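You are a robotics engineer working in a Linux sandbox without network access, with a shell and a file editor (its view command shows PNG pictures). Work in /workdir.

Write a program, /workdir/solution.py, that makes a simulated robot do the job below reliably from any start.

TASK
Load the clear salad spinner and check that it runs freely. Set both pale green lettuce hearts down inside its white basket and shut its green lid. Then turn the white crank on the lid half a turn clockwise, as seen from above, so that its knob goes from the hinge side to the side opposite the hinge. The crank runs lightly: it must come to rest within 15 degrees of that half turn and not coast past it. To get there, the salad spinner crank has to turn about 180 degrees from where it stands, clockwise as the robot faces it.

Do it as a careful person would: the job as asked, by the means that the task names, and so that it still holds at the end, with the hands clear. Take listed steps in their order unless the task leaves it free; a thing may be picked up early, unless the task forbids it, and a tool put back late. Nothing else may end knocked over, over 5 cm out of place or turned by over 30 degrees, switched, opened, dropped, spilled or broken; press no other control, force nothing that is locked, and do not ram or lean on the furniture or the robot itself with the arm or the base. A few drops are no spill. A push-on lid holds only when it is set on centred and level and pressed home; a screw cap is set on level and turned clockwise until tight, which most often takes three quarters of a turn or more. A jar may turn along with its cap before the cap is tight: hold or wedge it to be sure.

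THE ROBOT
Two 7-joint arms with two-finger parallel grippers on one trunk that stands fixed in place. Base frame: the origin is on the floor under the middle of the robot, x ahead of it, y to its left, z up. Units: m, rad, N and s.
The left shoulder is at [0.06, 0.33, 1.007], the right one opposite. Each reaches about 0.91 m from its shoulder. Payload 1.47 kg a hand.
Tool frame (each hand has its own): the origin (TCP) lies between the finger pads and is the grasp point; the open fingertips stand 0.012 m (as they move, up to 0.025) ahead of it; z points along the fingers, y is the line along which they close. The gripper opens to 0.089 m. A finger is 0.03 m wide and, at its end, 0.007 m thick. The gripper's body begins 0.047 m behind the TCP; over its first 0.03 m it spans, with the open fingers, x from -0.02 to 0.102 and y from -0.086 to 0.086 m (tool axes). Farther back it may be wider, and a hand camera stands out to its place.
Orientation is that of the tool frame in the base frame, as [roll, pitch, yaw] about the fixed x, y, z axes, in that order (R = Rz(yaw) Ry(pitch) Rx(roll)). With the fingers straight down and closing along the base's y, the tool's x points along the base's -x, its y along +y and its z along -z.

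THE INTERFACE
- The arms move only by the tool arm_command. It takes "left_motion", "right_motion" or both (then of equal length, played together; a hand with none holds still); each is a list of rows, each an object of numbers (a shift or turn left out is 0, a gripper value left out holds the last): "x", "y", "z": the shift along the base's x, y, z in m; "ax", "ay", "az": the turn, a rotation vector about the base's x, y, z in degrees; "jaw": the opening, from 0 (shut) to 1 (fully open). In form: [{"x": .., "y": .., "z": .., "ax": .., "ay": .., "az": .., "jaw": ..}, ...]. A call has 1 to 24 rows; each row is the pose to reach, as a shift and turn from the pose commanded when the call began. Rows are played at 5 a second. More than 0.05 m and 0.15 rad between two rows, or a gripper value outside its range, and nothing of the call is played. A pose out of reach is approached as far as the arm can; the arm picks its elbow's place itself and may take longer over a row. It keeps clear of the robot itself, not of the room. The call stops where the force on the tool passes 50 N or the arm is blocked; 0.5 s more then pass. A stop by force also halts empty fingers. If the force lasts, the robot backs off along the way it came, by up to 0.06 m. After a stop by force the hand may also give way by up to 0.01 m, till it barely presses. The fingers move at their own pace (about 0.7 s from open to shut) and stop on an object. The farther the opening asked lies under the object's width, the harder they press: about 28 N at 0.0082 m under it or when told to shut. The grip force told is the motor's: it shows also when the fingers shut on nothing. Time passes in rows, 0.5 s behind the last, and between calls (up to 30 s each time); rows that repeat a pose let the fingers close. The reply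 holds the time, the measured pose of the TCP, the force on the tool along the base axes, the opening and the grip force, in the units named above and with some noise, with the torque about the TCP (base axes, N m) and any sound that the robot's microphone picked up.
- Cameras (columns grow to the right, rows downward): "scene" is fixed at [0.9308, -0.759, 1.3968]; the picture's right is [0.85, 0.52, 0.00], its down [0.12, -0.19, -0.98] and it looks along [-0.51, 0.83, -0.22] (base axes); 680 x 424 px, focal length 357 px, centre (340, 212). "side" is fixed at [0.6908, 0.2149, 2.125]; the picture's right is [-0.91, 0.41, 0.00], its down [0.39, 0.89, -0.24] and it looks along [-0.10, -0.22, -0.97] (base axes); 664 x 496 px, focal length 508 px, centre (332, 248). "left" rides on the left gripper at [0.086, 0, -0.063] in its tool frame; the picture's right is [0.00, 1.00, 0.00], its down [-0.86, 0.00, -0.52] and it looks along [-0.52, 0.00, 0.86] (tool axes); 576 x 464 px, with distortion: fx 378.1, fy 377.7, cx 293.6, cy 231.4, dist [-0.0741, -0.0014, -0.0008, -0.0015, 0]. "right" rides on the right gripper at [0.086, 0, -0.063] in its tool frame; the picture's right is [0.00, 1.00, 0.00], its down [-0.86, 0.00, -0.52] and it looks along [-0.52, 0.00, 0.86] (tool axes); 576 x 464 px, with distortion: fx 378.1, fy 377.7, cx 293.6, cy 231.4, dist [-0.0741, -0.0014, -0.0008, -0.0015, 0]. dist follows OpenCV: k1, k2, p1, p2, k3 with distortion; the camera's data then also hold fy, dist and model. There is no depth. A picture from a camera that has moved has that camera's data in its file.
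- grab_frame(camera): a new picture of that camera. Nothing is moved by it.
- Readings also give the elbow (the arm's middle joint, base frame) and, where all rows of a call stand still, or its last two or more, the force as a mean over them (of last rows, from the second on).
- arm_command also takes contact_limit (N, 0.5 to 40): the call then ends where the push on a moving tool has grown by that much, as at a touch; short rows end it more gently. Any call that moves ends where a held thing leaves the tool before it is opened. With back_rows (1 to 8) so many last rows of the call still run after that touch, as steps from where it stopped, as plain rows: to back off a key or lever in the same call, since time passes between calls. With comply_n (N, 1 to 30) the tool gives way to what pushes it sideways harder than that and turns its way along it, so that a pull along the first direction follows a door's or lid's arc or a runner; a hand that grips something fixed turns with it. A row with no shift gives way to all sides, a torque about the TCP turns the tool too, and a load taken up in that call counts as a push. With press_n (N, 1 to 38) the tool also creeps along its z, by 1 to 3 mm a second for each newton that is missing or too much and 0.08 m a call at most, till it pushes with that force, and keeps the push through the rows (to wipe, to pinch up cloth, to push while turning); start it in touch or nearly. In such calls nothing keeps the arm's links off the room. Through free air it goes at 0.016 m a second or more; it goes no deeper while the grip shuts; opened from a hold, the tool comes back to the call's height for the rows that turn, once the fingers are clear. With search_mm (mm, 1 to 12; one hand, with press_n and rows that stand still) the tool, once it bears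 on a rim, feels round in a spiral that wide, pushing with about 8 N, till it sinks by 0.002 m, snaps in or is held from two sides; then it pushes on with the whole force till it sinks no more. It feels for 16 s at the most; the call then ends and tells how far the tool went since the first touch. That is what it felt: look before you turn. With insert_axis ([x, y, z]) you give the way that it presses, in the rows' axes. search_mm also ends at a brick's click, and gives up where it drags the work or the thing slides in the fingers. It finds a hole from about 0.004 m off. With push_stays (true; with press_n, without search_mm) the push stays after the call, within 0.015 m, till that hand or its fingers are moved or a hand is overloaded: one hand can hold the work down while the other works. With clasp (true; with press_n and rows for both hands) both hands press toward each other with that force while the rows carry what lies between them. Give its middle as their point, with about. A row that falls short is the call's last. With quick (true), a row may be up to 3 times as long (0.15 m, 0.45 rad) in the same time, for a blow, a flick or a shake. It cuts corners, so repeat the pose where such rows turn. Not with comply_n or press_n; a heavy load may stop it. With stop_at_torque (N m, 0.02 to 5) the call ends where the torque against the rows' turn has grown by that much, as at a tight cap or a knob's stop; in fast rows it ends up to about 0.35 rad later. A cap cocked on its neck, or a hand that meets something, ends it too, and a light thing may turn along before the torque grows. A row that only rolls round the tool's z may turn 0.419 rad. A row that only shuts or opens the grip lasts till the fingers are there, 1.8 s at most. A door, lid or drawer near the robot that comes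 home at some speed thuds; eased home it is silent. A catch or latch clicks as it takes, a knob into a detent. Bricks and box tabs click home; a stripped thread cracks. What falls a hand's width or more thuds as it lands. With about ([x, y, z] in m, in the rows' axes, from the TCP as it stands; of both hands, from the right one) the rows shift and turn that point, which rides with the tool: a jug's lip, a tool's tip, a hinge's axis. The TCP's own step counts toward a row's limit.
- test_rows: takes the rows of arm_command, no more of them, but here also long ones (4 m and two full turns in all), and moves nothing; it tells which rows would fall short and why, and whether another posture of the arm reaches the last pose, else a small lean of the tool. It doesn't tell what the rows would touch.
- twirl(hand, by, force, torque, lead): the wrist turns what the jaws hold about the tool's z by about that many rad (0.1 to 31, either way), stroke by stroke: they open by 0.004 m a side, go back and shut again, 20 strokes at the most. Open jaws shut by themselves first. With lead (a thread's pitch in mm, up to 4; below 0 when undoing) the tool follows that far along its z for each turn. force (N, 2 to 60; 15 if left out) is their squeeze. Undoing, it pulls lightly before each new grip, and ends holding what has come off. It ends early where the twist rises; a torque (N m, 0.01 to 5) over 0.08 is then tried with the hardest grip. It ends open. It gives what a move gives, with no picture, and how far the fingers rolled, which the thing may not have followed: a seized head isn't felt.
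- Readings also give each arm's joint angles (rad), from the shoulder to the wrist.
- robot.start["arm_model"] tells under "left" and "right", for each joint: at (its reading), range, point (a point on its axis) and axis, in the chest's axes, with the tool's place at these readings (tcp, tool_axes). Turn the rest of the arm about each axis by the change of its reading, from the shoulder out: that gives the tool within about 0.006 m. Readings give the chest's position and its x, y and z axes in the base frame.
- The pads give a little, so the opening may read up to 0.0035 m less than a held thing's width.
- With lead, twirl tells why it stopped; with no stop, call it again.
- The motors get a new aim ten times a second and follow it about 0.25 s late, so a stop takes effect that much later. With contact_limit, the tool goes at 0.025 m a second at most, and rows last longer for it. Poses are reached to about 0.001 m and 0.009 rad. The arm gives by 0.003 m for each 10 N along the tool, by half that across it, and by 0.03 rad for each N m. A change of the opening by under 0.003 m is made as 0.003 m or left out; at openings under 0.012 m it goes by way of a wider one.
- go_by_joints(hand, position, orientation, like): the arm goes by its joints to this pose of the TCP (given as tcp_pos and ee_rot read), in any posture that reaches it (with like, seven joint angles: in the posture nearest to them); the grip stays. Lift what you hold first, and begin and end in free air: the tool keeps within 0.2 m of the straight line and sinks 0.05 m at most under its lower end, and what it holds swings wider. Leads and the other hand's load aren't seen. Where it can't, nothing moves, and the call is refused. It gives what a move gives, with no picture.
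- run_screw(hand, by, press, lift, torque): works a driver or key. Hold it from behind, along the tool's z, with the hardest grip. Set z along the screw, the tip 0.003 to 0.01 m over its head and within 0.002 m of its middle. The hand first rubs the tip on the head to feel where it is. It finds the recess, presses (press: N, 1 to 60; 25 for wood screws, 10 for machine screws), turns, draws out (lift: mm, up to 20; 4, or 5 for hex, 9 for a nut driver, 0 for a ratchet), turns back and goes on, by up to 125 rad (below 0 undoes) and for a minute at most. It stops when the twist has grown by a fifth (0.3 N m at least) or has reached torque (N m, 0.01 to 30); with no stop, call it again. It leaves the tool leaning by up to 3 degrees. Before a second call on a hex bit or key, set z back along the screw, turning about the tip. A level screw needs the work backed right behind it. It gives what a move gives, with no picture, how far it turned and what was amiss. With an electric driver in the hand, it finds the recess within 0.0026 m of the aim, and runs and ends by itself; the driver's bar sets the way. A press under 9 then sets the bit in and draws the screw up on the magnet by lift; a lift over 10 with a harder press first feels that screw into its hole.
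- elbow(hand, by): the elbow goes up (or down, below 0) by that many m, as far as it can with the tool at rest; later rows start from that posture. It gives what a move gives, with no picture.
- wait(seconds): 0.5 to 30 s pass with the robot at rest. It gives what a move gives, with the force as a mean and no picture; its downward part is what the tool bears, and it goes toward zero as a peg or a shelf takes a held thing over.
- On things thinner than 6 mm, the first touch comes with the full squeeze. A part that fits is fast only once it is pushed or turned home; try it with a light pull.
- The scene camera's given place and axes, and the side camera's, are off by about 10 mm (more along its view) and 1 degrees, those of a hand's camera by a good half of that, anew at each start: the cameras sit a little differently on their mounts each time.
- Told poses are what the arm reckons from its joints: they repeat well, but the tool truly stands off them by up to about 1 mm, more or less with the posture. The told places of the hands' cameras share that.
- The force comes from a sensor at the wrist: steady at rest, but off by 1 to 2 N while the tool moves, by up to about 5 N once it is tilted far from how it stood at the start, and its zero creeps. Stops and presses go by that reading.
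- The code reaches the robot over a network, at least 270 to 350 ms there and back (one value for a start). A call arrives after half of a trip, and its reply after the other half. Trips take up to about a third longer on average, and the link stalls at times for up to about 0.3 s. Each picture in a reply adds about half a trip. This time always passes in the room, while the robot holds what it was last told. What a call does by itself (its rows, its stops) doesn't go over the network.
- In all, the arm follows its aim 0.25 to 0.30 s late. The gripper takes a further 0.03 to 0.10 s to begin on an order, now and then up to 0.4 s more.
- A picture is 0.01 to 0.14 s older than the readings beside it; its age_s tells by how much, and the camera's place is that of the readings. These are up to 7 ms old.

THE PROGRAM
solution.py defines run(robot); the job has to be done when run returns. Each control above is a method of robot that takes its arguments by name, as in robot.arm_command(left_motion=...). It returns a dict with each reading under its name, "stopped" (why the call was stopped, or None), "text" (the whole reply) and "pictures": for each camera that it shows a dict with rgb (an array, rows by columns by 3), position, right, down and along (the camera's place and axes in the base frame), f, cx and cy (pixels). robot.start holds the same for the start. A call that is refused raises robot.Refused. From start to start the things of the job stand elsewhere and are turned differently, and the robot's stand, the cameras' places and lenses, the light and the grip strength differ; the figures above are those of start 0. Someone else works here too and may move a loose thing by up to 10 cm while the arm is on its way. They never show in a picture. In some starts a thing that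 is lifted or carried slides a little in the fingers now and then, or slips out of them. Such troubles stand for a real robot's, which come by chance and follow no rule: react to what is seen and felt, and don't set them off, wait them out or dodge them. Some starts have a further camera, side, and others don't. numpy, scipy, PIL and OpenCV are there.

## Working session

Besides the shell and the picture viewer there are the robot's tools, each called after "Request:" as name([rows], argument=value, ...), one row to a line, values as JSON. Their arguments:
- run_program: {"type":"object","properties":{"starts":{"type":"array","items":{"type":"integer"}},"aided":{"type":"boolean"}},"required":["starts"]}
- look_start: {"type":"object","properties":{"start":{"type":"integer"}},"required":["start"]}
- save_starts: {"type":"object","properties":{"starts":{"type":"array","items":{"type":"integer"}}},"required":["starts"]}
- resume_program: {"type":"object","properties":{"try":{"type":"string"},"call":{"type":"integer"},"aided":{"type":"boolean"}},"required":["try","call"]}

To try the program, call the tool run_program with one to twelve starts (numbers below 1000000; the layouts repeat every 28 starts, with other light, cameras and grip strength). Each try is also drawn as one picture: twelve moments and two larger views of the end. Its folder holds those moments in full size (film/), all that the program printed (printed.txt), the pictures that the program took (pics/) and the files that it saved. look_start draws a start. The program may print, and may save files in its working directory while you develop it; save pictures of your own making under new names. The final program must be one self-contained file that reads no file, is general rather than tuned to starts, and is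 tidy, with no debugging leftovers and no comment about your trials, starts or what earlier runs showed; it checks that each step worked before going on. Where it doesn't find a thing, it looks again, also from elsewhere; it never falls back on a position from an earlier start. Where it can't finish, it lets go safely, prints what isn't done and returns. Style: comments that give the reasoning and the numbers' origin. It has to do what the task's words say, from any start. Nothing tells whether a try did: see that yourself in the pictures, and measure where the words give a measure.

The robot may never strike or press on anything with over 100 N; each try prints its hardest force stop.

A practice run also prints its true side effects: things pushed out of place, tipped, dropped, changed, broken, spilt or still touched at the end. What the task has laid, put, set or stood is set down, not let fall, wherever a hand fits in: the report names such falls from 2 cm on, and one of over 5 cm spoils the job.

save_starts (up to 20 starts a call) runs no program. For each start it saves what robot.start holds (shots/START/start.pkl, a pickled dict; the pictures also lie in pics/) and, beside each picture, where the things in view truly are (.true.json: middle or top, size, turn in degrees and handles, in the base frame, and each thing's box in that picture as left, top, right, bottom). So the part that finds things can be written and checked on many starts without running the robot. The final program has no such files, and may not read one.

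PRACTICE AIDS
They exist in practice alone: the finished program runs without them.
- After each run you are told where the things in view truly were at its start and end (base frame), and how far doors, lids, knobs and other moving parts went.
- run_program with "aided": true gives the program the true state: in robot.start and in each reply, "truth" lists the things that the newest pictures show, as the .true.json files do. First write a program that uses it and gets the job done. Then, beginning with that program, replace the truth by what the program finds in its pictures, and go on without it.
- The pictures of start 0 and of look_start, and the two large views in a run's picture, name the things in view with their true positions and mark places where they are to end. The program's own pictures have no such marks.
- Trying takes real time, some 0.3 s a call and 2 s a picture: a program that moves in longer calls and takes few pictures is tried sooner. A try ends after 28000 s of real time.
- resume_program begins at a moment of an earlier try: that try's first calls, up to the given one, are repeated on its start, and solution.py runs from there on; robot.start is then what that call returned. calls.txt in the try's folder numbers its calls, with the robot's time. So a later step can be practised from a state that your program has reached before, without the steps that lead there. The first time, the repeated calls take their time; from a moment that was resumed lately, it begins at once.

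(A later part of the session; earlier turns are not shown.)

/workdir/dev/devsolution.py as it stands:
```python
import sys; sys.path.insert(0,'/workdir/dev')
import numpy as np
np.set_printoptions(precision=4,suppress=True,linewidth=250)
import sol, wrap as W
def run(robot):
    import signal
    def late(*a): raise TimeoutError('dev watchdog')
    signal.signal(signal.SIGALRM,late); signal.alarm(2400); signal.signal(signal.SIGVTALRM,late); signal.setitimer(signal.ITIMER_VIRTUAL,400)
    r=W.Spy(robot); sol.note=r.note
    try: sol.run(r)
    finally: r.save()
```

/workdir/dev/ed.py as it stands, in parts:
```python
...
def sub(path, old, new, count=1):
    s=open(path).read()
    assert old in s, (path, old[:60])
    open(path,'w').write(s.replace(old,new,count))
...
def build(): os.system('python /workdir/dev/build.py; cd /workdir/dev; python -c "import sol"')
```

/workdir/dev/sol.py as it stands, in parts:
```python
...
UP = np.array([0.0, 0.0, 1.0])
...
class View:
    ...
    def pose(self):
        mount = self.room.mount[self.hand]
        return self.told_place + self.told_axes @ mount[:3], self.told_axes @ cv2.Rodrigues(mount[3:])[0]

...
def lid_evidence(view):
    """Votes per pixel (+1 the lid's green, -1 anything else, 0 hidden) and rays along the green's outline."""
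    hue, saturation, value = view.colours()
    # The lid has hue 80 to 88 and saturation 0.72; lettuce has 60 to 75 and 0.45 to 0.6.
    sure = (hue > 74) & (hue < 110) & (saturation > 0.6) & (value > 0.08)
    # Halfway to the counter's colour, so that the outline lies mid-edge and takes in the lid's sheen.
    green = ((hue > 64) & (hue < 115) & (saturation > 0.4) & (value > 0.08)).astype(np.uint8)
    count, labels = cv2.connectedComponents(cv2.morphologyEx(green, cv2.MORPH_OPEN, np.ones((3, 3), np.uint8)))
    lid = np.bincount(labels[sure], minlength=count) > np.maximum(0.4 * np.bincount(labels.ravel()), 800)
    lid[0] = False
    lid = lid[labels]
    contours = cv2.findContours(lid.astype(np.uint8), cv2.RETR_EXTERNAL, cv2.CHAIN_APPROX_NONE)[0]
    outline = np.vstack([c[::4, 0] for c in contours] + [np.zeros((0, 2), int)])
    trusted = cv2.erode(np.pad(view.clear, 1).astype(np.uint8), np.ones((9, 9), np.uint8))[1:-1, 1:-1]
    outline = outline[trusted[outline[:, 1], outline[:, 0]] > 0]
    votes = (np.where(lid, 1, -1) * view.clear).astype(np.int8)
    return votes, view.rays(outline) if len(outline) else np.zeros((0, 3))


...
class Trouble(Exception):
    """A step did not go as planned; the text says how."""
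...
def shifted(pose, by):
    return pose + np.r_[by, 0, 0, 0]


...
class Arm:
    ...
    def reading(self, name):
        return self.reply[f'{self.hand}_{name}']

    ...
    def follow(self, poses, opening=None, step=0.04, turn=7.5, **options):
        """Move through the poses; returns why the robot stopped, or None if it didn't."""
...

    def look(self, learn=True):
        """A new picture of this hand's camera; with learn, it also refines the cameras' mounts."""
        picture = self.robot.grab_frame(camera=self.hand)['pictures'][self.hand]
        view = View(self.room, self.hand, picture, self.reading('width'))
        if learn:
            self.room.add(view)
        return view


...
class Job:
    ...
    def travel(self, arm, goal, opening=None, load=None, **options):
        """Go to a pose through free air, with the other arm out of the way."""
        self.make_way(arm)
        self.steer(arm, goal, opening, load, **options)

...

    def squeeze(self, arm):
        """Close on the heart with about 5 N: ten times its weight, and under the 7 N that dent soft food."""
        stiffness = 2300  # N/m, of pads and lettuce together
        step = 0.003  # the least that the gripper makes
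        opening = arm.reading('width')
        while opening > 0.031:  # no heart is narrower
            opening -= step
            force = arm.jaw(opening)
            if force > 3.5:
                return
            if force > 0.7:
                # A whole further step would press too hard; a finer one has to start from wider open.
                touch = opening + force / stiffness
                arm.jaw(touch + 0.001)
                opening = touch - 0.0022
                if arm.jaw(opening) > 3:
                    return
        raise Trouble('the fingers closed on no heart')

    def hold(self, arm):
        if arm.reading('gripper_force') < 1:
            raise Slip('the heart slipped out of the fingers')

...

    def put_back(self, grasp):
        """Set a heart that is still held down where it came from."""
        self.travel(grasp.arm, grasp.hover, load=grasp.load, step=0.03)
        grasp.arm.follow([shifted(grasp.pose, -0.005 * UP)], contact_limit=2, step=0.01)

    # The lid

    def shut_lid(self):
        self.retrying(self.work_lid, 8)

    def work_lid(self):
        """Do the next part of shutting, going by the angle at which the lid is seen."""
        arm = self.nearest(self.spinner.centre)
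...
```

```bash
cd /workdir; cat dev/wrap.py; grep -n "" runs/026_start14/log.txt | grep -v "test every\| look " | sed -e 's/  */ /g' | cut -c1-200 | sed -n 20,90p
```

```text
"""dev only: logs every call of the robot to files in the run's folder"""
import pickle, time, numpy as np
class Spy:
    def __init__(s,robot):
        s._r=robot; s.start=robot.start; s.Refused=robot.Refused; s.pics=[]; s.last=dict(robot.start); s.f=open('log.txt','w'); s.n=0
        s.truth=robot.start.get('truth')
        for h in ('left','right'):
            if h in robot.start.get('pictures',{}): s.pics.append(dict(cam=h,pic=robot.start['pictures'][h],truth=s.truth,last={k:v for k,v in robot.start.items() if k not in('pictures','truth')},n=0))
    def note(s,*a):
        print('   #',*a,file=s.f,flush=True)
    def save(s): pickle.dump(s.pics,open('log.pkl','wb'))
    def __getattr__(s,name):
        fn=getattr(s._r,name)
        def call(**kw):
            s.n+=1
            try: r=fn(**kw)
            except Exception as e:
                print(s.n,name,'REFUSED',e,file=s.f,flush=True); raise
            if 'truth' in r: s.truth=r['truth']
            if name=='grab_frame':
                c=kw['camera']; s.pics.append(dict(cam=c,pic=r['pictures'][c],truth=r.get('truth'),last={k:v for k,v in s.last.items() if k not in('pictures','truth')},n=s.n))
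                print(s.n,'look',c,'#',len(s.pics)-1,file=s.f,flush=True)
            elif name=='test_rows': print(s.n,'test',r['text'][:300].replace('\n',' | '),file=s.f,flush=True)
            else:
                s.last.update(r)
                h='left' if 'left_motion' in kw or kw.get('hand')=='left' else 'right'
                opt={k:v for k,v in kw.items() if not k.endswith('_motion') and k not in('position','orientation','like')}
                rows=kw.get(h+'_motion',[])
                ex=[l for l in r['text'].split('\n') if not l.startswith(('time','left_','right_','chest','left joints','right joints','stops so far'))]
                print(s.n,name[:3],h[0].upper(),len(rows),opt or '','t',r['time'],'p',r[h+'_tcp_pos'],'F',r[h+'_ft_force'],'w',r[h+'_width'],r[h+'_gripper_force'],'e',round(r[h+'_elbow'][2],2),'q',np.round(r[h+'_joint angles'],1).tolist(),*[e[:110] for e in ex],file=s.f,flush=True)
            return r
        return call
33:28 arm R 13 t 60.9 p [0.534, -0.4352, 1.013] F [0.1, 0.1, -0.3] w 0.0588 0.1 e 1.3 q [-0.1, -0.0, -0.0, 1.9, -0.2, 1.2, 1.4]
35: # still 1.0 1.0
36:30 arm R 8 {'contact_limit': 2.5} t 65.3 p [0.5358, -0.4488, 0.9378] F [-0.6, 0.2, -0.1] w 0.0588 0.1 e 1.3 q [-0.1, 0.1, -0.1, 2.1, -0.2, 1.0, 1.4]
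38: # still 1.0 0.9742647058823529
39:32 arm R 1 t 67.0 p [0.5358, -0.4486, 0.9381] F [-0.5, 0.2, 0.0] w 0.0561 0.1 e 1.3 q [-0.1, 0.1, -0.1, 2.1, -0.2, 1.0, 1.4]
40:33 arm R 1 t 68.6 p [0.5358, -0.4486, 0.9381] F [-0.4, 0.3, -0.1] w 0.0528 0.0 e 1.3 q [-0.1, 0.1, -0.1, 2.1, -0.2, 1.0, 1.4]
41:34 arm R 1 t 69.7 p [0.5358, -0.4486, 0.9381] F [-0.2, 0.4, -0.2] w 0.0501 0.1 e 1.3 q [-0.1, 0.1, -0.1, 2.1, -0.2, 1.0, 1.4]
42:35 arm R 1 t 71.4 p [0.5357, -0.4486, 0.9381] F [-0.2, 0.4, -0.1] w 0.0468 0.1 e 1.3 q [-0.1, 0.1, -0.1, 2.1, -0.2, 1.0, 1.4]
43:36 arm R 1 t 72.5 p [0.5358, -0.4486, 0.9382] F [0.0, 0.2, -0.2] w 0.0444 1.1 e 1.3 q [-0.1, 0.1, -0.1, 2.1, -0.2, 1.0, 1.4]
44:37 arm R 1 t 73.6 p [0.5358, -0.4486, 0.9382] F [-0.2, 0.4, 0.1] w 0.0444 1.0 e 1.3 q [-0.1, 0.1, -0.1, 2.1, -0.2, 1.0, 1.4]
45:38 arm R 1 t 74.7 p [0.5358, -0.4485, 0.9383] F [-0.5, 0.1, 0.0] w 0.0441 4.7 e 1.3 q [-0.1, 0.1, -0.1, 2.1, -0.2, 1.0, 1.4]
46:39 arm R 4 t 76.4 p [0.534, -0.4349, 1.0121] F [-0.3, 0.5, -0.7] w 0.0441 5.1 e 1.3 q [-0.1, -0.0, -0.0, 1.9, -0.2, 1.2, 1.4]
48:41 arm R 18 t 82.2 p [0.6496, 0.0324, 1.0996] F [0.4, 0.0, -0.9] w 0.0435 4.5 e 1.19 q [0.4, 0.7, 0.2, 0.7, -0.2, 1.5, 1.4]
49:42 arm R 17 {'contact_limit': 2} t 89.2 p [0.6497, 0.0331, 0.955] F [0.1, 0.3, -0.1] w 0.0435 3.6 e 1.18 q [0.4, 0.8, 0.2, 1.0, -0.2, 1.3, 1.4] stopped in row 17 (right hand): the force on the tool
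50: # landed -0.0029426299031551917
51:43 arm R 1 t 91.3 p [0.6498, 0.0331, 0.9551] F [0.2, 0.3, -0.2] w 0.054 0.0 e 1.18 q [0.4, 0.8, 0.2, 1.0, -0.2, 1.3, 1.4]
52:44 arm R 11 t 94.4 p [0.6498, 0.034, 1.0969] F [0.5, -0.1, -0.5] w 0.054 0.1 e 1.19 q [0.4, 0.7, 0.2, 0.7, -0.1, 1.5, 1.4]
54:46 arm R 13 t 98.4 p [0.6157, -0.0165, 1.1279] F [0.7, -0.4, -0.8] w 0.0888 0.1 e 1.29 q [0.1, 0.2, 0.4, 1.6, -0.1, 0.8, 0.1]
56: # inside [(array([0.6525, 0.0338, 0.9472]), np.float64(0.002963386438711369))]
58:49 arm R 13 t 103.0 p [0.3292, -0.3297, 1.3596] F [0.1, -0.2, -1.5] w 0.0888 0.1 e 1.23 q [-0.0, -0.9, 0.0, 1.9, 0.0, 1.4, -0.0]
60:51 arm L 9 t 106.2 p [0.5452, 0.0696, 1.2769] F [-0.3, -1.0, -1.4] w 0.0888 0.1 e 1.26 q [-0.8, -0.7, 0.9, 2.3, -0.6, -0.5, 1.0]
62: # track [ 0.6525 0.0037 -1.2764 89.9969]
64:54 arm L 9 t 110.1 p [0.6225, 0.247, 1.1038] F [0.5, -0.3, -0.4] w 0.0888 0.1 e 1.3 q [0.7, -0.1, -0.5, 2.0, -0.1, 0.7, 0.1]
66: # heart [0.6655 0.2415 0.9313] 0.002632983869744676 True 0.0018598499594749812
69: # grasp left [ 0.6643 0.2426 0.9379 0.349 -9.9939 -88. ] [ 0.6638 0.2557 1.0118 0.349 -9.9939 -88. ] 0.06330248996391283 10 0
70: # shaft [ 0.6438 -0.0315 1.0971 2.099 -21.0495 -88.8572] [ 0.6438 -0.0315 0.9571 0.3989 -19.996 -88.8572]
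72:59 arm L 15 t 117.9 p [0.6636, 0.2558, 1.0108] F [0.4, -0.3, 0.2] w 0.0627 0.0 e 1.24 q [0.4, 0.5, -0.5, 1.3, 0.4, 1.4, -1.6]
74: # still 1.0 1.0
75:61 arm L 8 {'contact_limit': 2.5} t 122.3 p [0.6643, 0.2429, 0.9382] F [0.1, -0.3, 0.4] w 0.0627 0.1 e 1.24 q [0.4, 0.5, -0.4, 1.5, 0.4, 1.2, -1.7]
77: # still 1.0 1.0
78:63 arm L 1 t 124.5 p [0.6645, 0.2432, 0.9386] F [0.2, -0.3, 0.3] w 0.06 0.2 e 1.24 q [0.4, 0.5, -0.4, 1.5, 0.4, 1.2, -1.7]
79:64 arm L 1 t 125.5 p [0.6645, 0.2432, 0.9386] F [0.3, -0.3, 0.5] w 0.0567 0.0 e 1.24 q [0.4, 0.5, -0.4, 1.5, 0.4, 1.2, -1.7]
80:65 arm L 1 t 126.7 p [0.6645, 0.2432, 0.9386] F [0.3, -0.3, 0.4] w 0.054 0.0 e 1.24 q [0.4, 0.5, -0.4, 1.5, 0.4, 1.2, -1.7]
81:66 arm L 1 t 127.8 p [0.6644, 0.2432, 0.9386] F [0.0, -0.4, 0.4] w 0.0507 0.2 e 1.24 q [0.4, 0.5, -0.4, 1.5, 0.4, 1.2, -1.7]
82:67 arm L 1 t 128.8 p [0.6644, 0.2431, 0.9386] F [0.0, -0.2, 0.9] w 0.0477 13.6 e 1.24 q [0.4, 0.5, -0.4, 1.5, 0.4, 1.2, -1.7]
83:68 arm L 4 t 129.8 p [0.665, 0.2454, 0.9537] F [-0.5, 0.2, 0.3] w 0.0489 1.3 e 1.24 q [0.4, 0.5, -0.4, 1.4, 0.4, 1.2, -1.7] stopped in row 1 (left hand): the held thing left the tool; the commanded
84:69 arm L 4 t 131.5 p [0.6636, 0.2563, 1.0118] F [0.1, -0.4, -0.8] w 0.0489 1.7 e 1.24 q [0.4, 0.5, -0.4, 1.3, 0.4, 1.4, -1.6]
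86:71 arm L 1 t 133.1 p [0.6642, 0.255, 1.0112] F [0.0, -0.4, -0.7] w 0.0489 0.9 e 1.24 q [0.4, 0.5, -0.4, 1.3, 0.4, 1.4, -1.6]
87:72 arm L 8 {'contact_limit': 2} t 137.3 p [0.6635, 0.2433, 0.938] F [0.1, -0.6, 0.2] w 0.0489 1.0 e 1.24 q [0.4, 0.5, -0.4, 1.5, 0.4, 1.2, -1.7] stopped in row 8 (left hand): the force on the tool 
88:73 arm L 1 t 138.6 p [0.6637, 0.2434, 0.9385] F [0.0, -0.5, 0.0] w 0.0585 0.0 e 1.24 q [0.4, 0.5, -0.4, 1.5, 0.4, 1.2, -1.7]
89:74 arm L 5 t 140.5 p [0.6641, 0.2557, 1.0115] F [-0.1, -0.5, -0.4] w 0.0585 0.1 e 1.24 q [0.3, 0.5, -0.4, 1.3, 0.4, 1.4, -1.6]
91:76 arm L 18 t 145.4 p [0.3294, 0.3305, 1.3607] F [0.3, -0.6, -1.2] w 0.0585 0.1 e 1.23 q [0.2, -0.9, -0.0, 1.9, -0.1, 1.4, 0.1]
93:78 arm L 9 t 148.6 p [0.5466, 0.0695, 1.2767] F [-0.2, -0.7, -1.5] w 0.0888 0.1 e 1.27 q [-0.6, -0.6, 0.9, 2.4, -0.1, -0.4, 0.5]
95: # track [ 0.653 0.0039 -1.2529 90.0596]
97:81 arm L 10 t 152.8 p [0.6175, 0.0226, 1.1277] F [0.4, -0.6, -0.8] w 0.0888 0.1 e 1.29 q [0.0, 0.2, 0.5, 1.6, -0.1, 0.8, 0.1]
99: # inside [(array([0.6527, 0.0338, 0.9473]), np.float64(0.0029195384119131665))]
101:84 arm L 17 t 158.4 p [0.2995, 0.4215, 1.359] F [0.3, -0.1, -0.7] w 0.0888 0.1 e 1.22 q [-0.3, -1.0, 0.2, 2.0, -0.3, 1.4, 0.5]
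104:87 arm L 13 t 163.1 p [0.4505, 0.3596, 1.3603] F [0.1, -0.6, -1.0] w 0.0888 0.0 e 1.27 q [0.1, -0.7, -0.2, 1.9, -0.0, 1.1, -0.1]
107:90 arm L 10 t 167.1 p [0.4194, 0.2211, 1.3597] F [-0.1, -1.0, -1.3] w 0.0888 0.0 e 1.24 q [0.5, -0.9, -0.2, 2.1, 0.3, 0.8, -0.5]
110:93 arm L 11 t 171.4 p [0.3303, 0.3297, 1.3602] F [0.3, -0.6, -0.9] w 0.0888 0.1 e 1.23 q [0.0, -0.9, -0.0, 1.9, -0.0, 1.4, 0.0]
112:95 arm R 11 t 174.9 p [0.2996, -0.4197, 1.3605] F [-1.7, -0.2, -1.2] w 0.0888 0.1 e 1.21 q [-0.5, -1.0, 0.2, 1.9, -0.2, 1.4, 0.4]
115:98 arm R 13 t 179.4 p [0.4511, -0.3586, 1.3597] F [-0.2, 0.0, -1.8] w 0.0888 0.1 e 1.27 q [0.0, -0.7, -0.1, 1.9, 0.1, 1.1, -0.2]
118:101 arm R 10 t 183.5 p [0.4187, -0.2208, 1.3601] F [0.8, 0.1, -2.6] w 0.0888 0.0 e 1.24 q [0.4, -0.8, -0.2, 2.1, 0.4, 0.8, -0.6]
121:104 arm R 11 t 187.8 p [0.3298, -0.3295, 1.3595] F [-0.3, -0.2, -1.4] w 0.0888 0.0 e 1.22 q [-0.1, -0.9, 0.0, 1.9, 0.0, 1.4, -0.0]
122: # survey [ 0.6528 0.0011 -0.0342 89.9065] [array([0.6654, 0.2426, 0.9312])] 0.9091717406619392
124:106 arm L 10 t 192.5 p [0.6242, 0.2486, 1.1028] F [0.3, -0.6, -1.0] w 0.0888 0.1 e 1.3 q [0.1, -0.1, 0.1, 2.0, 0.0, 0.7, -0.0]
126: # heart [0.6673 0.2427 0.9311] 0.0026354933812549252 True 0.0018725223263229148
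129: # grasp left [ 0.6657 0.2437 0.9378 1.0453 -9.9452 -84. ] [ 0.6644 0.2566 1.0117 1.0453 -9.9452 -84. ] 0.06337655183884042 10 0
130: # shaft [ 0.6438 -0.0341 1.097 2.0316 -21.0561 -89.0406] [ 0.6438 -0.0341 0.957 0.3349 -19.9972 -89.0406]
132:111 arm L 15 t 200.1 p [0.6645, 0.2574, 1.012] F [0.0, -0.4, -0.4] w 0.0627 0.0 e 1.25 q [-0.0, 0.5, 0.1, 1.3, 0.1, 1.3, -1.4]
134: # still 1.0 1.0
135:113 arm L 8 {'contact_limit': 2.5} t 204.5 p [0.6657, 0.2427, 0.9382] F [-0.1, -0.7, -0.1] w 0.0627 0.0 e 1.24 q [-0.0, 0.5, 0.1, 1.5, 0.1, 1.1, -1.4]
137: # still 1.0 1.0
138:115 arm L 1 t 206.7 p [0.6658, 0.2431, 0.9383] F [0.0, -0.6, -0.1] w 0.06 0.0 e 1.24 q [-0.0, 0.5, 0.1, 1.5, 0.1, 1.1, -1.4]
139:116 arm L 1 t 207.8 p [0.6658, 0.2431, 0.9383] F [-0.1, -0.6, -0.1] w 0.0567 0.1 e 1.24 q [-0.0, 0.5, 0.1, 1.5, 0.1, 1.1, -1.4]
140:117 arm L 1 t 209.5 p [0.6658, 0.2431, 0.9383] F [-0.1, -0.6, -0.1] w 0.054 0.1 e 1.24 q [-0.0, 0.5, 0.1, 1.5, 0.1, 1.1, -1.4]
141:118 arm L 1 t 211.2 p [0.6658, 0.243, 0.9383] F [-0.1, -0.7, -0.2] w 0.0507 0.1 e 1.24 q [-0.0, 0.5, 0.1, 1.5, 0.1, 1.1, -1.4]
142:119 arm L 1 t 212.8 p [0.6658, 0.2432, 0.938] F [0.1, -0.4, -0.1] w 0.0573 0.2 e 1.24 q [-0.0, 0.5, 0.1, 1.5, 0.1, 1.1, -1.4]
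143:120 arm L 1 t 213.9 p [0.6657, 0.2432, 0.9378] F [0.1, -0.6, 0.0] w 0.048 10.5 e 1.24 q [-0.0, 0.5, 0.1, 1.5, 0.1, 1.1, -1.4]
144:121 arm L 4 t 215.8 p [0.6642, 0.2564, 1.0115] F [0.6, -1.2, -0.7] w 0.048 10.5 e 1.25 q [-0.0, 0.4, 0.1, 1.3, 0.1, 1.3, -1.4]
146:123 arm L 13 t 220.6 p [0.6441, -0.0335, 1.098] F [-0.2, -0.8, -1.0] w 0.048 10.1 e 1.19 q [0.3, 0.7, 0.3, 0.7, 0.1, 1.5, -1.0]
```

```bash
cd /workdir; ls runs/027_start131; cat runs/027_start131/calls.txt | sed -n 25,60p | cut -c1-220; cat runs/027_start131/printed.txt
```

```text
calls.txt
film
film.png
pics
printed.txt
solution.py
25 56.1 s test_rows
26 57.4 s test_rows
27 57.8 s test_rows
28 60.7 s arm_command
29 61.0 s grab_frame
30 65.0 s arm_command
31 65.4 s grab_frame
32 66.6 s arm_command
33 68.2 s arm_command
34 69.9 s arm_command
35 70.9 s arm_command
36 72.0 s arm_command
37 72.9 s arm_command
38 74.2 s arm_command
39 75.8 s arm_command
40 76.3 s test_rows
41 79.5 s arm_command
42 80.0 s test_rows
43 83.6 s arm_command
44 83.9 s grab_frame
45 84.9 s test_rows
46 88.6 s arm_command
47 89.0 s test_rows
48 92.5 s arm_command
49 92.9 s grab_frame
50 93.8 s test_rows
51 97.1 s arm_command
52 97.5 s test_rows
53 101.2 s arm_command
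54 101.6 s grab_frame
55 103.0 s test_rows
56 104.3 s test_rows
57 104.8 s test_rows
58 106.8 s arm_command
59 107.1 s grab_frame
60 112.1 s arm_command
Trying again: what the left hand held slipped out of its fingers
Done: both hearts are in the basket, the lid is shut and the crank has made half a turn.
```

```bash
cd /workdir; cat > solution.py <<'EOF'
def run(robot):
    def jaw(w, n=1):
        r = robot.arm_command(left_motion=[{'jaw': w/0.089}]*n)
        return r['time'], r['left_width'], r['left_gripper_force']
    def waits(n):
        out=[]
        for _ in range(n):
            r = robot.wait(seconds=0.5); out.append((r['left_width'], r['left_gripper_force']))
        return out
    f=open('log.txt','w')
    for w in (0.0477, 0.0477, 0.0472, 0.0467, 0.0462, 0.0457, 0.045):
        jaw(0.056); jaw(w+0.0031)
        print(w, 'one', jaw(w), waits(4), file=f)
    for w in (0.0477, 0.0477, 0.0472, 0.0467, 0.0462, 0.0457, 0.045):
        jaw(0.056); jaw(w+0.0031)
        print(w, 'five', jaw(w,5), waits(3), file=f)
    for w in (0.0477, 0.0467, 0.0462, 0.0457):
        jaw(0.056)
        print(w, 'direct', jaw(w,1), waits(3), file=f)
    jaw(0.06)
    f.close()
EOF
sed -n 60,70p runs/026_start14/calls.txt
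```

```text
60 118.2 s grab_frame
61 122.3 s arm_command
62 122.6 s grab_frame
63 124.5 s arm_command
64 125.5 s arm_command
65 126.7 s arm_command
66 127.8 s arm_command
67 128.8 s arm_command
68 129.8 s arm_command
69 131.5 s arm_command
70 131.8 s test_rows
```

Request:
resume_program(try="026_start14", call=66)

```text
start 14: the program ran to its end; ended at 282 s after 112 calls; force stops 0; side effects: none; picture: runs/028_start14/film.png
truly, at the start (base frame, m): lettuce heart middle [0.662, 0.244, 0.932], turned 105.0 degrees; salad spinner basket inside top [0.65, 0.0, 0.926], turned -90.0 degrees; lettuce heart middle [0.537, -0.448, 0.93], turned -83.0 degrees; salad spinner lid middle [0.782, 0.0, 1.172], turned to 90.0 degrees (shut 0.0, open 100.0); salad spinner crank middle [0.808, 0.0, 1.137], turned to -90.0 degrees (shut 0.0, open 360.0)
truly, at the end (base frame, m): lettuce heart middle [0.663, 0.244, 0.932], turned 106.0 degrees; salad spinner basket inside top [0.65, 0.0, 0.926], turned -90.0 degrees; lettuce heart middle [0.651, 0.035, 0.946], turned -42.0 degrees; salad spinner lid middle [0.783, 0.0, 1.172], turned to 90.0 degrees (shut 0.0, open 100.0); salad spinner crank middle [0.808, 0.0, 1.137], turned to -90.0 degrees (shut 0.0, open 360.0); filled dumpling wrapper middle [0.825, 0.2, 0.931], turned -90.0 degrees; peninsula top drawer middle [0.703, 0.184, 0.769], slid to 0.0 (shut 0.0, open 0.408); blue-sprig dumpling plate middle [0.86, 0.2, 0.919], turned -4.0 degrees; filled dumpling wrapper middle [0.895, 0.2, 0.931], turned -90.0 degrees; salad spinner middle [0.656, 0.0, 0.975], turned -90.0 degrees; salad spinner basket middle [0.65, 0.0, 0.958], turned to -0.1 degrees (shut 0.0, open 360.0); dumpling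 press middle [0.858, 0.37, 0.935], turned -90.0 degrees; dumpling press lever middle [0.961, 0.37, 1.023], turned to 105.0 degrees (shut 0.0, open 105.0); peninsula third drawer middle [0.702, 0.184, 0.604], slid to 0.0 (shut 0.0, open 0.408); coffee mill drawer middle [0.911, -0.03, 0.938], slid to 0.0 (shut 0.0, open 0.075); hand coffee mill middle [0.93, -0.03, 0.994], turned -90.0 degrees
truly, parts that move: salad spinner lid turns from 0 (shut) to 100 (open) degrees: 90 at the start, 90 to 90 on the way, 90 at the end; salad spinner crank turns from 0 (shut) to 360 (open) degrees: -90 at the start, -90 to -90 on the way, -90 at the end; salad spinner basket turns from 0 (shut) to 360 (open) degrees: -0 at the start, -0.1 to -0 on the way, -0.1 at the end; coffee mill crank turns from 0 (shut) to 360 (open) degrees: 0 at the start, 0 to 0 on the way, 0 at the end; coffee mill drawer slides from 0 (shut) to 75 (open) mm: 0 at the start, 0 to 0 on the way, 0 at the end; peninsula top drawer slides from 0 (shut) to 408 (open) mm: 0 at the start, 0 to 0 on the way, 0 at the end; peninsula third drawer slides from 0 (shut) to 408 (open) mm: 0 at the start, 0 to 0 on the way, 0 at the end; dumpling press lever turns from 0 (shut) to 105 (open) degrees: 105 at the start, 105 to 105 on the way, 105 at the end
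```

```bash
cd /workdir; cat runs/028_start14/log.txt
```

```text
0.0477 one (131.4, 0.0477, 14.1) [(0.0489, 2.6), (0.0489, 2.5), (0.0489, 2.0), (0.0489, 2.3)]
0.0477 one (141.1, 0.0489, 2.9) [(0.0489, 2.8), (0.0489, 2.8), (0.0489, 2.3), (0.0489, 2.7)]
0.0472 one (150.7, 0.0489, 2.6) [(0.0489, 2.3), (0.0489, 2.1), (0.0489, 2.2), (0.0489, 2.6)]
0.0467 one (160.3, 0.0483, 4.2) [(0.0483, 4.8), (0.0483, 4.7), (0.0483, 5.0), (0.0483, 4.4)]
0.0462 one (169.3, 0.0483, 4.4) [(0.0483, 4.9), (0.0483, 4.8), (0.0483, 4.8), (0.0483, 4.7)]
0.0457 one (178.5, 0.048, 6.3) [(0.048, 6.6), (0.048, 6.4), (0.048, 6.5), (0.048, 7.1)]
0.045 one (187.8, 0.048, 9.1) [(0.048, 8.6), (0.048, 9.2), (0.048, 9.2), (0.048, 8.9)]
0.0477 five (197.4, 0.0489, 1.5) [(0.0489, 1.5), (0.0489, 2.1), (0.0489, 1.7)]
0.0477 five (206.1, 0.0489, 2.5) [(0.0489, 2.1), (0.0489, 2.0), (0.0489, 2.7)]
0.0472 five (214.6, 0.0489, 3.0) [(0.0489, 2.5), (0.0489, 2.3), (0.0489, 2.8)]
0.0467 five (223.1, 0.0483, 4.2) [(0.0483, 4.6), (0.0483, 4.0), (0.0483, 4.4)]
0.0462 five (231.8, 0.0483, 4.8) [(0.0483, 4.7), (0.0483, 4.6), (0.0483, 4.9)]
0.0457 five (240.5, 0.048, 6.5) [(0.048, 6.4), (0.048, 7.0), (0.048, 6.9)]
0.045 five (249.2, 0.048, 8.5) [(0.048, 8.6), (0.048, 8.2), (0.048, 8.4)]
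0.0477 direct (256.5, 0.0489, 1.8) [(0.0489, 2.2), (0.0489, 2.1), (0.0489, 1.7)]
0.0467 direct (263.1, 0.0483, 3.5) [(0.0483, 3.9), (0.0483, 3.9), (0.0483, 3.8)]
0.0462 direct (269.7, 0.0483, 4.8) [(0.0483, 4.9), (0.0483, 5.3), (0.0483, 4.8)]
0.0457 direct (276.3, 0.0483, 5.2) [(0.0483, 4.9), (0.0483, 5.1), (0.0483, 4.5)]
```

```bash
cd /workdir/dev; cat ed.py; python - <<'EOF'
from ed import *
s=open(J).read()
a=s.index('    def squeeze(self, arm):'); b=s.index('    def hold(self, arm):')
s=s[:a]+'''    def squeeze(self, arm):
        """Close on the heart with 5 to 6 N: ten times its weight, and under the 7 N that dent soft food."""
        stiffness = 2400  # N/m, of the gripper and the lettuce together
        step = 0.0031  # just over the least that the gripper makes
        opening = arm.reading('width')
        while opening > 0.031:  # no heart is narrower
            opening -= step
            force = arm.grip(opening)
            if 0.7 < force < 4.5:
                # A whole further step would press too hard; a finer one has to start from wider open.
                opening -= (5.8 - force) / stiffness
                arm.jaw(opening + step)
                force = arm.grip(opening)
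            if force > 4:
                return
        raise Trouble('the fingers closed on no heart')

'''+s[b:]
a=s.index('    def put_back(self, grasp):'); b=s.index('    # The lid\n')
s=s[:a]+'''    def put_back(self, grasp):
        """Set a heart that is still held down where it came from or, with no way there, on what lies under it."""
        arm, goal = grasp.arm, grasp.pose
        try:
            self.travel(arm, grasp.hover, load=grasp.load, step=0.03)
        except Slip:
            raise
        except Trouble:
            goal = np.r_[arm.pose[:2], goal[2], arm.pose[3:]]
        arm.follow([shifted(goal, -0.005 * UP)], contact_limit=2, step=0.01)

'''+s[b:]
open(J,'w').write(s)
sub(A,'''    def look(self, learn=True):''','''    def grip(self, opening):
        """Set the opening; returns the force once it has settled, since the fingers overshoot at a first touch."""
        force = self.jaw(opening)
        if force > 0.7 or self.reading('width') > opening + 0.001:
            for _ in range(4):
                self.reply = self.robot.wait(seconds=0.5)
                before, force = force, self.reading('gripper_force')
                if abs(force - before) < 1 and force > 0.7:
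                    break
        return force

    def look(self, learn=True):''')
build()
EOF
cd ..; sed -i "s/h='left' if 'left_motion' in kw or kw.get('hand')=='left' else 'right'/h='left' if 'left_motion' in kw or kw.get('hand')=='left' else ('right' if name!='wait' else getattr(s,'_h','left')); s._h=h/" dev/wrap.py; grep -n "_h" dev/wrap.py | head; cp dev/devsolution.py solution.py
```

```text
import os
H='/workdir/dev/parts/30_hearts.py'; S='/workdir/dev/parts/20_spinner.py'; A='/workdir/dev/parts/50_arm.py'; P='/workdir/dev/parts/60_plan.py'; J='/workdir/dev/parts/70_job.py'; C='/workdir/dev/parts/10_camera.py'; D='/workdir/dev/parts/00_head.py'
def sub(path, old, new, count=1):
    s=open(path).read()
    assert old in s, (path, old[:60])
    open(path,'w').write(s.replace(old,new,count))
def between(path, a, b, new):
    s=open(path).read()
    i=s.index(a); j=s.index(b,i) if b else len(s)
    open(path,'w').write(s[:i]+new+s[j:])
def build(): os.system('python /workdir/dev/build.py; cd /workdir/dev; python -c "import sol"')
26:                h='left' if 'left_motion' in kw or kw.get('hand')=='left' else ('right' if name!='wait' else getattr(s,'_h','left')); s._h=h
```

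```bash
cd /workdir; sed -i "s/s.f=open('log.txt','w'); s.n=0/s.f=open('log.txt','w'); s.n=0; s._h='left'/" dev/wrap.py
```

```text
(no output)
```

Request:
run_program(starts=[142,145,146,150,153,156])

```text
start 142: the program ran to its end; ended at 269 s after 138 calls; force stops 0; side effects: none; picture: runs/029_start142/film.png
truly, at the start (base frame, m): lettuce heart middle [0.579, 0.345, 0.932], turned -90.0 degrees; salad spinner basket inside top [0.65, 0.05, 0.926], turned -90.0 degrees; lettuce heart middle [0.657, -0.306, 0.93], turned 2.0 degrees; salad spinner lid middle [0.782, 0.05, 1.172], turned to 90.0 degrees (shut 0.0, open 100.0); salad spinner crank middle [0.808, 0.05, 1.137], turned to -90.0 degrees (shut 0.0, open 360.0)
truly, at the end (base frame, m): lettuce heart middle [0.634, 0.021, 0.948], turned -77.0 degrees; salad spinner basket inside top [0.65, 0.05, 0.926], turned -66.0 degrees; lettuce heart middle [0.68, 0.078, 0.946], turned 15.0 degrees; salad spinner lid middle [0.646, 0.05, 1.044], turned to -0.0 degrees (shut 0.0, open 100.0); salad spinner crank middle [0.618, 0.051, 1.07], turned to 92.1 degrees (shut 0.0, open 360.0)
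truly, parts that move: salad spinner lid turns from 0 (shut) to 100 (open) degrees: 90 at the start, -0 to 90 on the way, -0 at the end; salad spinner crank turns from 0 (shut) to 360 (open) degrees: -90 at the start, -90 to 92.1 on the way, 92.1 at the end; salad spinner basket turns from 0 (shut) to 360 (open) degrees: -0 at the start, -0.4 to 696.4 on the way, 696.4 at the end; peninsula top drawer slides from 0 (shut) to 408 (open) mm: 0 at the start, 0 to 0 on the way, 0 at the end; dumpling press lever turns from 0 (shut) to 105 (open) degrees: 105 at the start, 105 to 105 on the way, 105 at the end; peninsula third drawer slides from 0 (shut) to 408 (open) mm: 0 at the start, 0 to 0 on the way, 0 at the end; coffee mill crank turns from 0 (shut) to 360 (open) degrees: 0 at the start, 0 to 0 on the way, 0 at the end; coffee mill drawer slides from 0 (shut) to 75 (open) mm: 0 at the start, 0 to 0 on the way, 0 at the end
Done: both hearts are in the basket, the lid is shut and the crank has made half a turn.

start 145: the program ran to its end; ended at 268 s after 133 calls; force stops 1, the hardest at 50 N; side effects: none; picture: runs/029_start145/film.png
truly, at the start (base frame, m): lettuce heart middle [0.517, 0.352, 0.932], turned -144.0 degrees; salad spinner basket inside top [0.65, 0.05, 0.926], turned -90.0 degrees; lettuce heart middle [0.583, -0.331, 0.93], turned -40.0 degrees; salad spinner lid middle [0.782, 0.05, 1.172], turned to 90.0 degrees (shut 0.0, open 100.0); salad spinner crank middle [0.808, 0.05, 1.137], turned to -90.0 degrees (shut 0.0, open 360.0)
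truly, at the end (base frame, m): lettuce heart middle [0.62, 0.026, 0.948], turned -89.0 degrees; salad spinner basket inside top [0.648, 0.048, 0.926], turned -50.0 degrees; lettuce heart middle [0.683, 0.07, 0.946], turned 37.0 degrees; salad spinner lid middle [0.644, 0.048, 1.044], turned to -0.0 degrees (shut 0.0, open 100.0); salad spinner crank middle [0.617, 0.049, 1.07], turned to 90.3 degrees (shut 0.0, open 360.0)
truly, parts that move: salad spinner lid turns from 0 (shut) to 100 (open) degrees: 90 at the start, -0 to 90 on the way, -0 at the end; salad spinner crank turns from 0 (shut) to 360 (open) degrees: -90 at the start, -90 to 90.3 on the way, 90.3 at the end; salad spinner basket turns from 0 (shut) to 360 (open) degrees: -0 at the start, -7.6 to 679.2 on the way, 679.2 at the end; peninsula top drawer slides from 0 (shut) to 408 (open) mm: 0 at the start, 0 to 0 on the way, 0 at the end; peninsula third drawer slides from 0 (shut) to 408 (open) mm: 0 at the start, 0 to 0 on the way, 0 at the end; coffee mill crank turns from 0 (shut) to 360 (open) degrees: 0 at the start, 0 to 0 on the way, 0 at the end; coffee mill drawer slides from 0 (shut) to 75 (open) mm: 0 at the start, 0 to 0 on the way, 0 at the end; nutcracker lever turns from 0 (shut) to 105 (open) degrees: 105 at the start, 105 to 105 on the way, 105 at the end
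Done: both hearts are in the basket, the lid is shut and the crank has made half a turn.

start 146: the program ran to its end; ended at 280 s after 137 calls; force stops 0; side effects: none; picture: runs/029_start146/film.png
truly, at the start (base frame, m): lettuce heart middle [0.691, 0.28, 0.932], turned -46.0 degrees; salad spinner basket inside top [0.65, 0.0, 0.926], turned -90.0 degrees; lettuce heart middle [0.547, -0.395, 0.93], turned 172.0 degrees; salad spinner lid middle [0.782, 0.0, 1.172], turned to 90.0 degrees (shut 0.0, open 100.0); salad spinner crank middle [0.808, 0.0, 1.137], turned to -90.0 degrees (shut 0.0, open 360.0)
truly, at the end (base frame, m): lettuce heart middle [0.625, -0.014, 0.948], turned 1.0 degrees; salad spinner basket inside top [0.65, 0.0, 0.926], turned -56.0 degrees; lettuce heart middle [0.677, 0.029, 0.946], turned -151.0 degrees; salad spinner lid middle [0.646, 0.0, 1.044], turned to -0.0 degrees (shut 0.0, open 100.0); salad spinner crank middle [0.618, 0.0, 1.07], turned to 90.0 degrees (shut 0.0, open 360.0)
truly, parts that move: salad spinner lid turns from 0 (shut) to 100 (open) degrees: 90 at the start, -0 to 90 on the way, -0 at the end; salad spinner crank turns from 0 (shut) to 360 (open) degrees: -90 at the start, -90 to 90 on the way, 90 at the end; salad spinner basket turns from 0 (shut) to 360 (open) degrees: -0 at the start, -3.2 to 686.1 on the way, 686.1 at the end; dumpling press lever turns from 0 (shut) to 105 (open) degrees: 105 at the start, 105 to 105 on the way, 105 at the end; peninsula top drawer slides from 0 (shut) to 408 (open) mm: 0 at the start, 0 to 0 on the way, 0 at the end; coffee mill drawer slides from 0 (shut) to 75 (open) mm: 0 at the start, 0 to 0 on the way, 0 at the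 end; peninsula third drawer slides from 0 (shut) to 408 (open) mm: 0 at the start, 0 to 0 on the way, 0 at the end; coffee mill crank turns from 0 (shut) to 360 (open) degrees: 0 at the start, 0 to 0 on the way, 0 at the end
Done: both hearts are in the basket, the lid is shut and the crank has made half a turn.

start 150: the program ran to its end; ended at 256 s after 134 calls; force stops 0; side effects: none; picture: runs/029_start150/film.png
truly, at the start (base frame, m): lettuce heart middle [0.648, 0.375, 0.932], turned 153.0 degrees; salad spinner basket inside top [0.65, 0.05, 0.926], turned -90.0 degrees; lettuce heart middle [0.562, -0.215, 0.93], turned -25.0 degrees; salad spinner lid middle [0.782, 0.05, 1.172], turned to 90.0 degrees (shut 0.0, open 100.0); salad spinner crank middle [0.808, 0.05, 1.137], turned to -90.0 degrees (shut 0.0, open 360.0)
truly, at the end (base frame, m): lettuce heart middle [0.685, 0.028, 0.948], turned -174.0 degrees; salad spinner basket inside top [0.65, 0.05, 0.926], turned -55.0 degrees; lettuce heart middle [0.626, 0.062, 0.946], turned 24.0 degrees; salad spinner lid middle [0.646, 0.05, 1.044], turned to -0.0 degrees (shut 0.0, open 100.0); salad spinner crank middle [0.618, 0.05, 1.07], turned to 90.1 degrees (shut 0.0, open 360.0)
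truly, parts that move: salad spinner lid turns from 0 (shut) to 100 (open) degrees: 90 at the start, -0 to 90 on the way, -0 at the end; salad spinner crank turns from 0 (shut) to 360 (open) degrees: -90 at the start, -90 to 90.1 on the way, 90.1 at the end; salad spinner basket turns from 0 (shut) to 360 (open) degrees: -0 at the start, -2.1 to 684.7 on the way, 684.7 at the end; coffee mill crank turns from 0 (shut) to 360 (open) degrees: 0 at the start, 0 to 0 on the way, 0 at the end; coffee mill drawer slides from 0 (shut) to 75 (open) mm: 0 at the start, 0 to 0 on the way, 0 at the end; peninsula top drawer slides from 0 (shut) to 408 (open) mm: 0 at the start, 0 to 0 on the way, 0 at the end; peninsula third drawer slides from 0 (shut) to 408 (open) mm: 0 at the start, 0 to 0 on the way, 0 at the end; dumpling press lever turns from 0 (shut) to 105 (open) degrees: 105 at the start, 105 to 105 on the way, 105 at the end
Done: both hearts are in the basket, the lid is shut and the crank has made half a turn.

start 153: the program ran to its end; ended at 307 s after 156 calls; force stops 0; side effects: none; picture: runs/029_start153/film.png
truly, at the start (base frame, m): lettuce heart middle [0.551, 0.206, 0.932], turned 140.0 degrees; salad spinner basket inside top [0.65, 0.0, 0.926], turned -90.0 degrees; lettuce heart middle [0.598, -0.48, 0.93], turned 72.0 degrees; salad spinner lid middle [0.782, 0.0, 1.172], turned to 90.0 degrees (shut 0.0, open 100.0); salad spinner crank middle [0.808, 0.0, 1.137], turned to -90.0 degrees (shut 0.0, open 360.0)
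truly, at the end (base frame, m): lettuce heart middle [0.654, 0.026, 0.947], turned -160.0 degrees; salad spinner basket inside top [0.65, 0.0, 0.926], turned -62.0 degrees; lettuce heart middle [0.672, -0.032, 0.946], turned 124.0 degrees; salad spinner lid middle [0.646, 0.0, 1.044], turned to -0.0 degrees (shut 0.0, open 100.0); salad spinner crank middle [0.618, 0.0, 1.07], turned to 89.8 degrees (shut 0.0, open 360.0)
truly, parts that move: salad spinner lid turns from 0 (shut) to 100 (open) degrees: 90 at the start, -0 to 90.2 on the way, -0 at the end; salad spinner crank turns from 0 (shut) to 360 (open) degrees: -90 at the start, -90 to 89.8 on the way, 89.8 at the end; salad spinner basket turns from 0 (shut) to 360 (open) degrees: -0 at the start, -0 to 691.7 on the way, 691.7 at the end; peninsula top drawer slides from 0 (shut) to 408 (open) mm: 0 at the start, 0 to 0 on the way, 0 at the end; peninsula third drawer slides from 0 (shut) to 408 (open) mm: 0 at the start, 0 to 0 on the way, 0 at the end; dumpling press lever turns from 0 (shut) to 105 (open) degrees: 105 at the start, 105 to 105 on the way, 105 at the end; coffee mill drawer slides from 0 (shut) to 75 (open) mm: 0 at the start, 0 to 0 on the way, 0 at the end; coffee mill crank turns from 0 (shut) to 360 (open) degrees: 0 at the start, 0 to 0 on the way, 0 at the end
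Trying again: the right arm fell short of a pose
Done: both hearts are in the basket, the lid is shut and the crank has made half a turn.

start 156: the program ran to its end; ended at 294 s after 152 calls; force stops 0; side effects: none; picture: runs/029_start156/film.png
truly, at the start (base frame, m): lettuce heart middle [0.611, 0.194, 0.932], turned -137.0 degrees; salad spinner basket inside top [0.65, 0.0, 0.926], turned -90.0 degrees; lettuce heart middle [0.61, -0.444, 0.93], turned 52.0 degrees; salad spinner lid middle [0.782, 0.0, 1.172], turned to 90.0 degrees (shut 0.0, open 100.0); salad spinner crank middle [0.808, 0.0, 1.137], turned to -90.0 degrees (shut 0.0, open 360.0)
truly, at the end (base frame, m): lettuce heart middle [0.652, 0.036, 0.948], turned -138.0 degrees; salad spinner basket inside top [0.649, -0.001, 0.926], turned -68.0 degrees; lettuce heart middle [0.666, -0.035, 0.946], turned 117.0 degrees; salad spinner lid middle [0.645, -0.001, 1.044], turned to -0.0 degrees (shut 0.0, open 100.0); salad spinner crank middle [0.618, -0.001, 1.07], turned to 91.4 degrees (shut 0.0, open 360.0)
truly, parts that move: salad spinner lid turns from 0 (shut) to 100 (open) degrees: 90 at the start, -0 to 90 on the way, -0 at the end; salad spinner crank turns from 0 (shut) to 360 (open) degrees: -90 at the start, -90 to 91.4 on the way, 91.4 at the end; salad spinner basket turns from 0 (shut) to 360 (open) degrees: -0 at the start, -0 to 697.8 on the way, 697.8 at the end; peninsula top drawer slides from 0 (shut) to 408 (open) mm: 0 at the start, 0 to 0 on the way, 0 at the end; dumpling press lever turns from 0 (shut) to 105 (open) degrees: 105 at the start, 105 to 105 on the way, 105 at the end; coffee mill drawer slides from 0 (shut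) to 75 (open) mm: 0 at the start, 0 to 0 on the way, 0 at the end; peninsula third drawer slides from 0 (shut) to 408 (open) mm: 0 at the start, 0 to 0 on the way, 0 at the end; coffee mill crank turns from 0 (shut) to 360 (open) degrees: 0 at the start, 0 to 0 on the way, 0 at the end
Done: both hearts are in the basket, the lid is shut and the crank has made half a turn.
```

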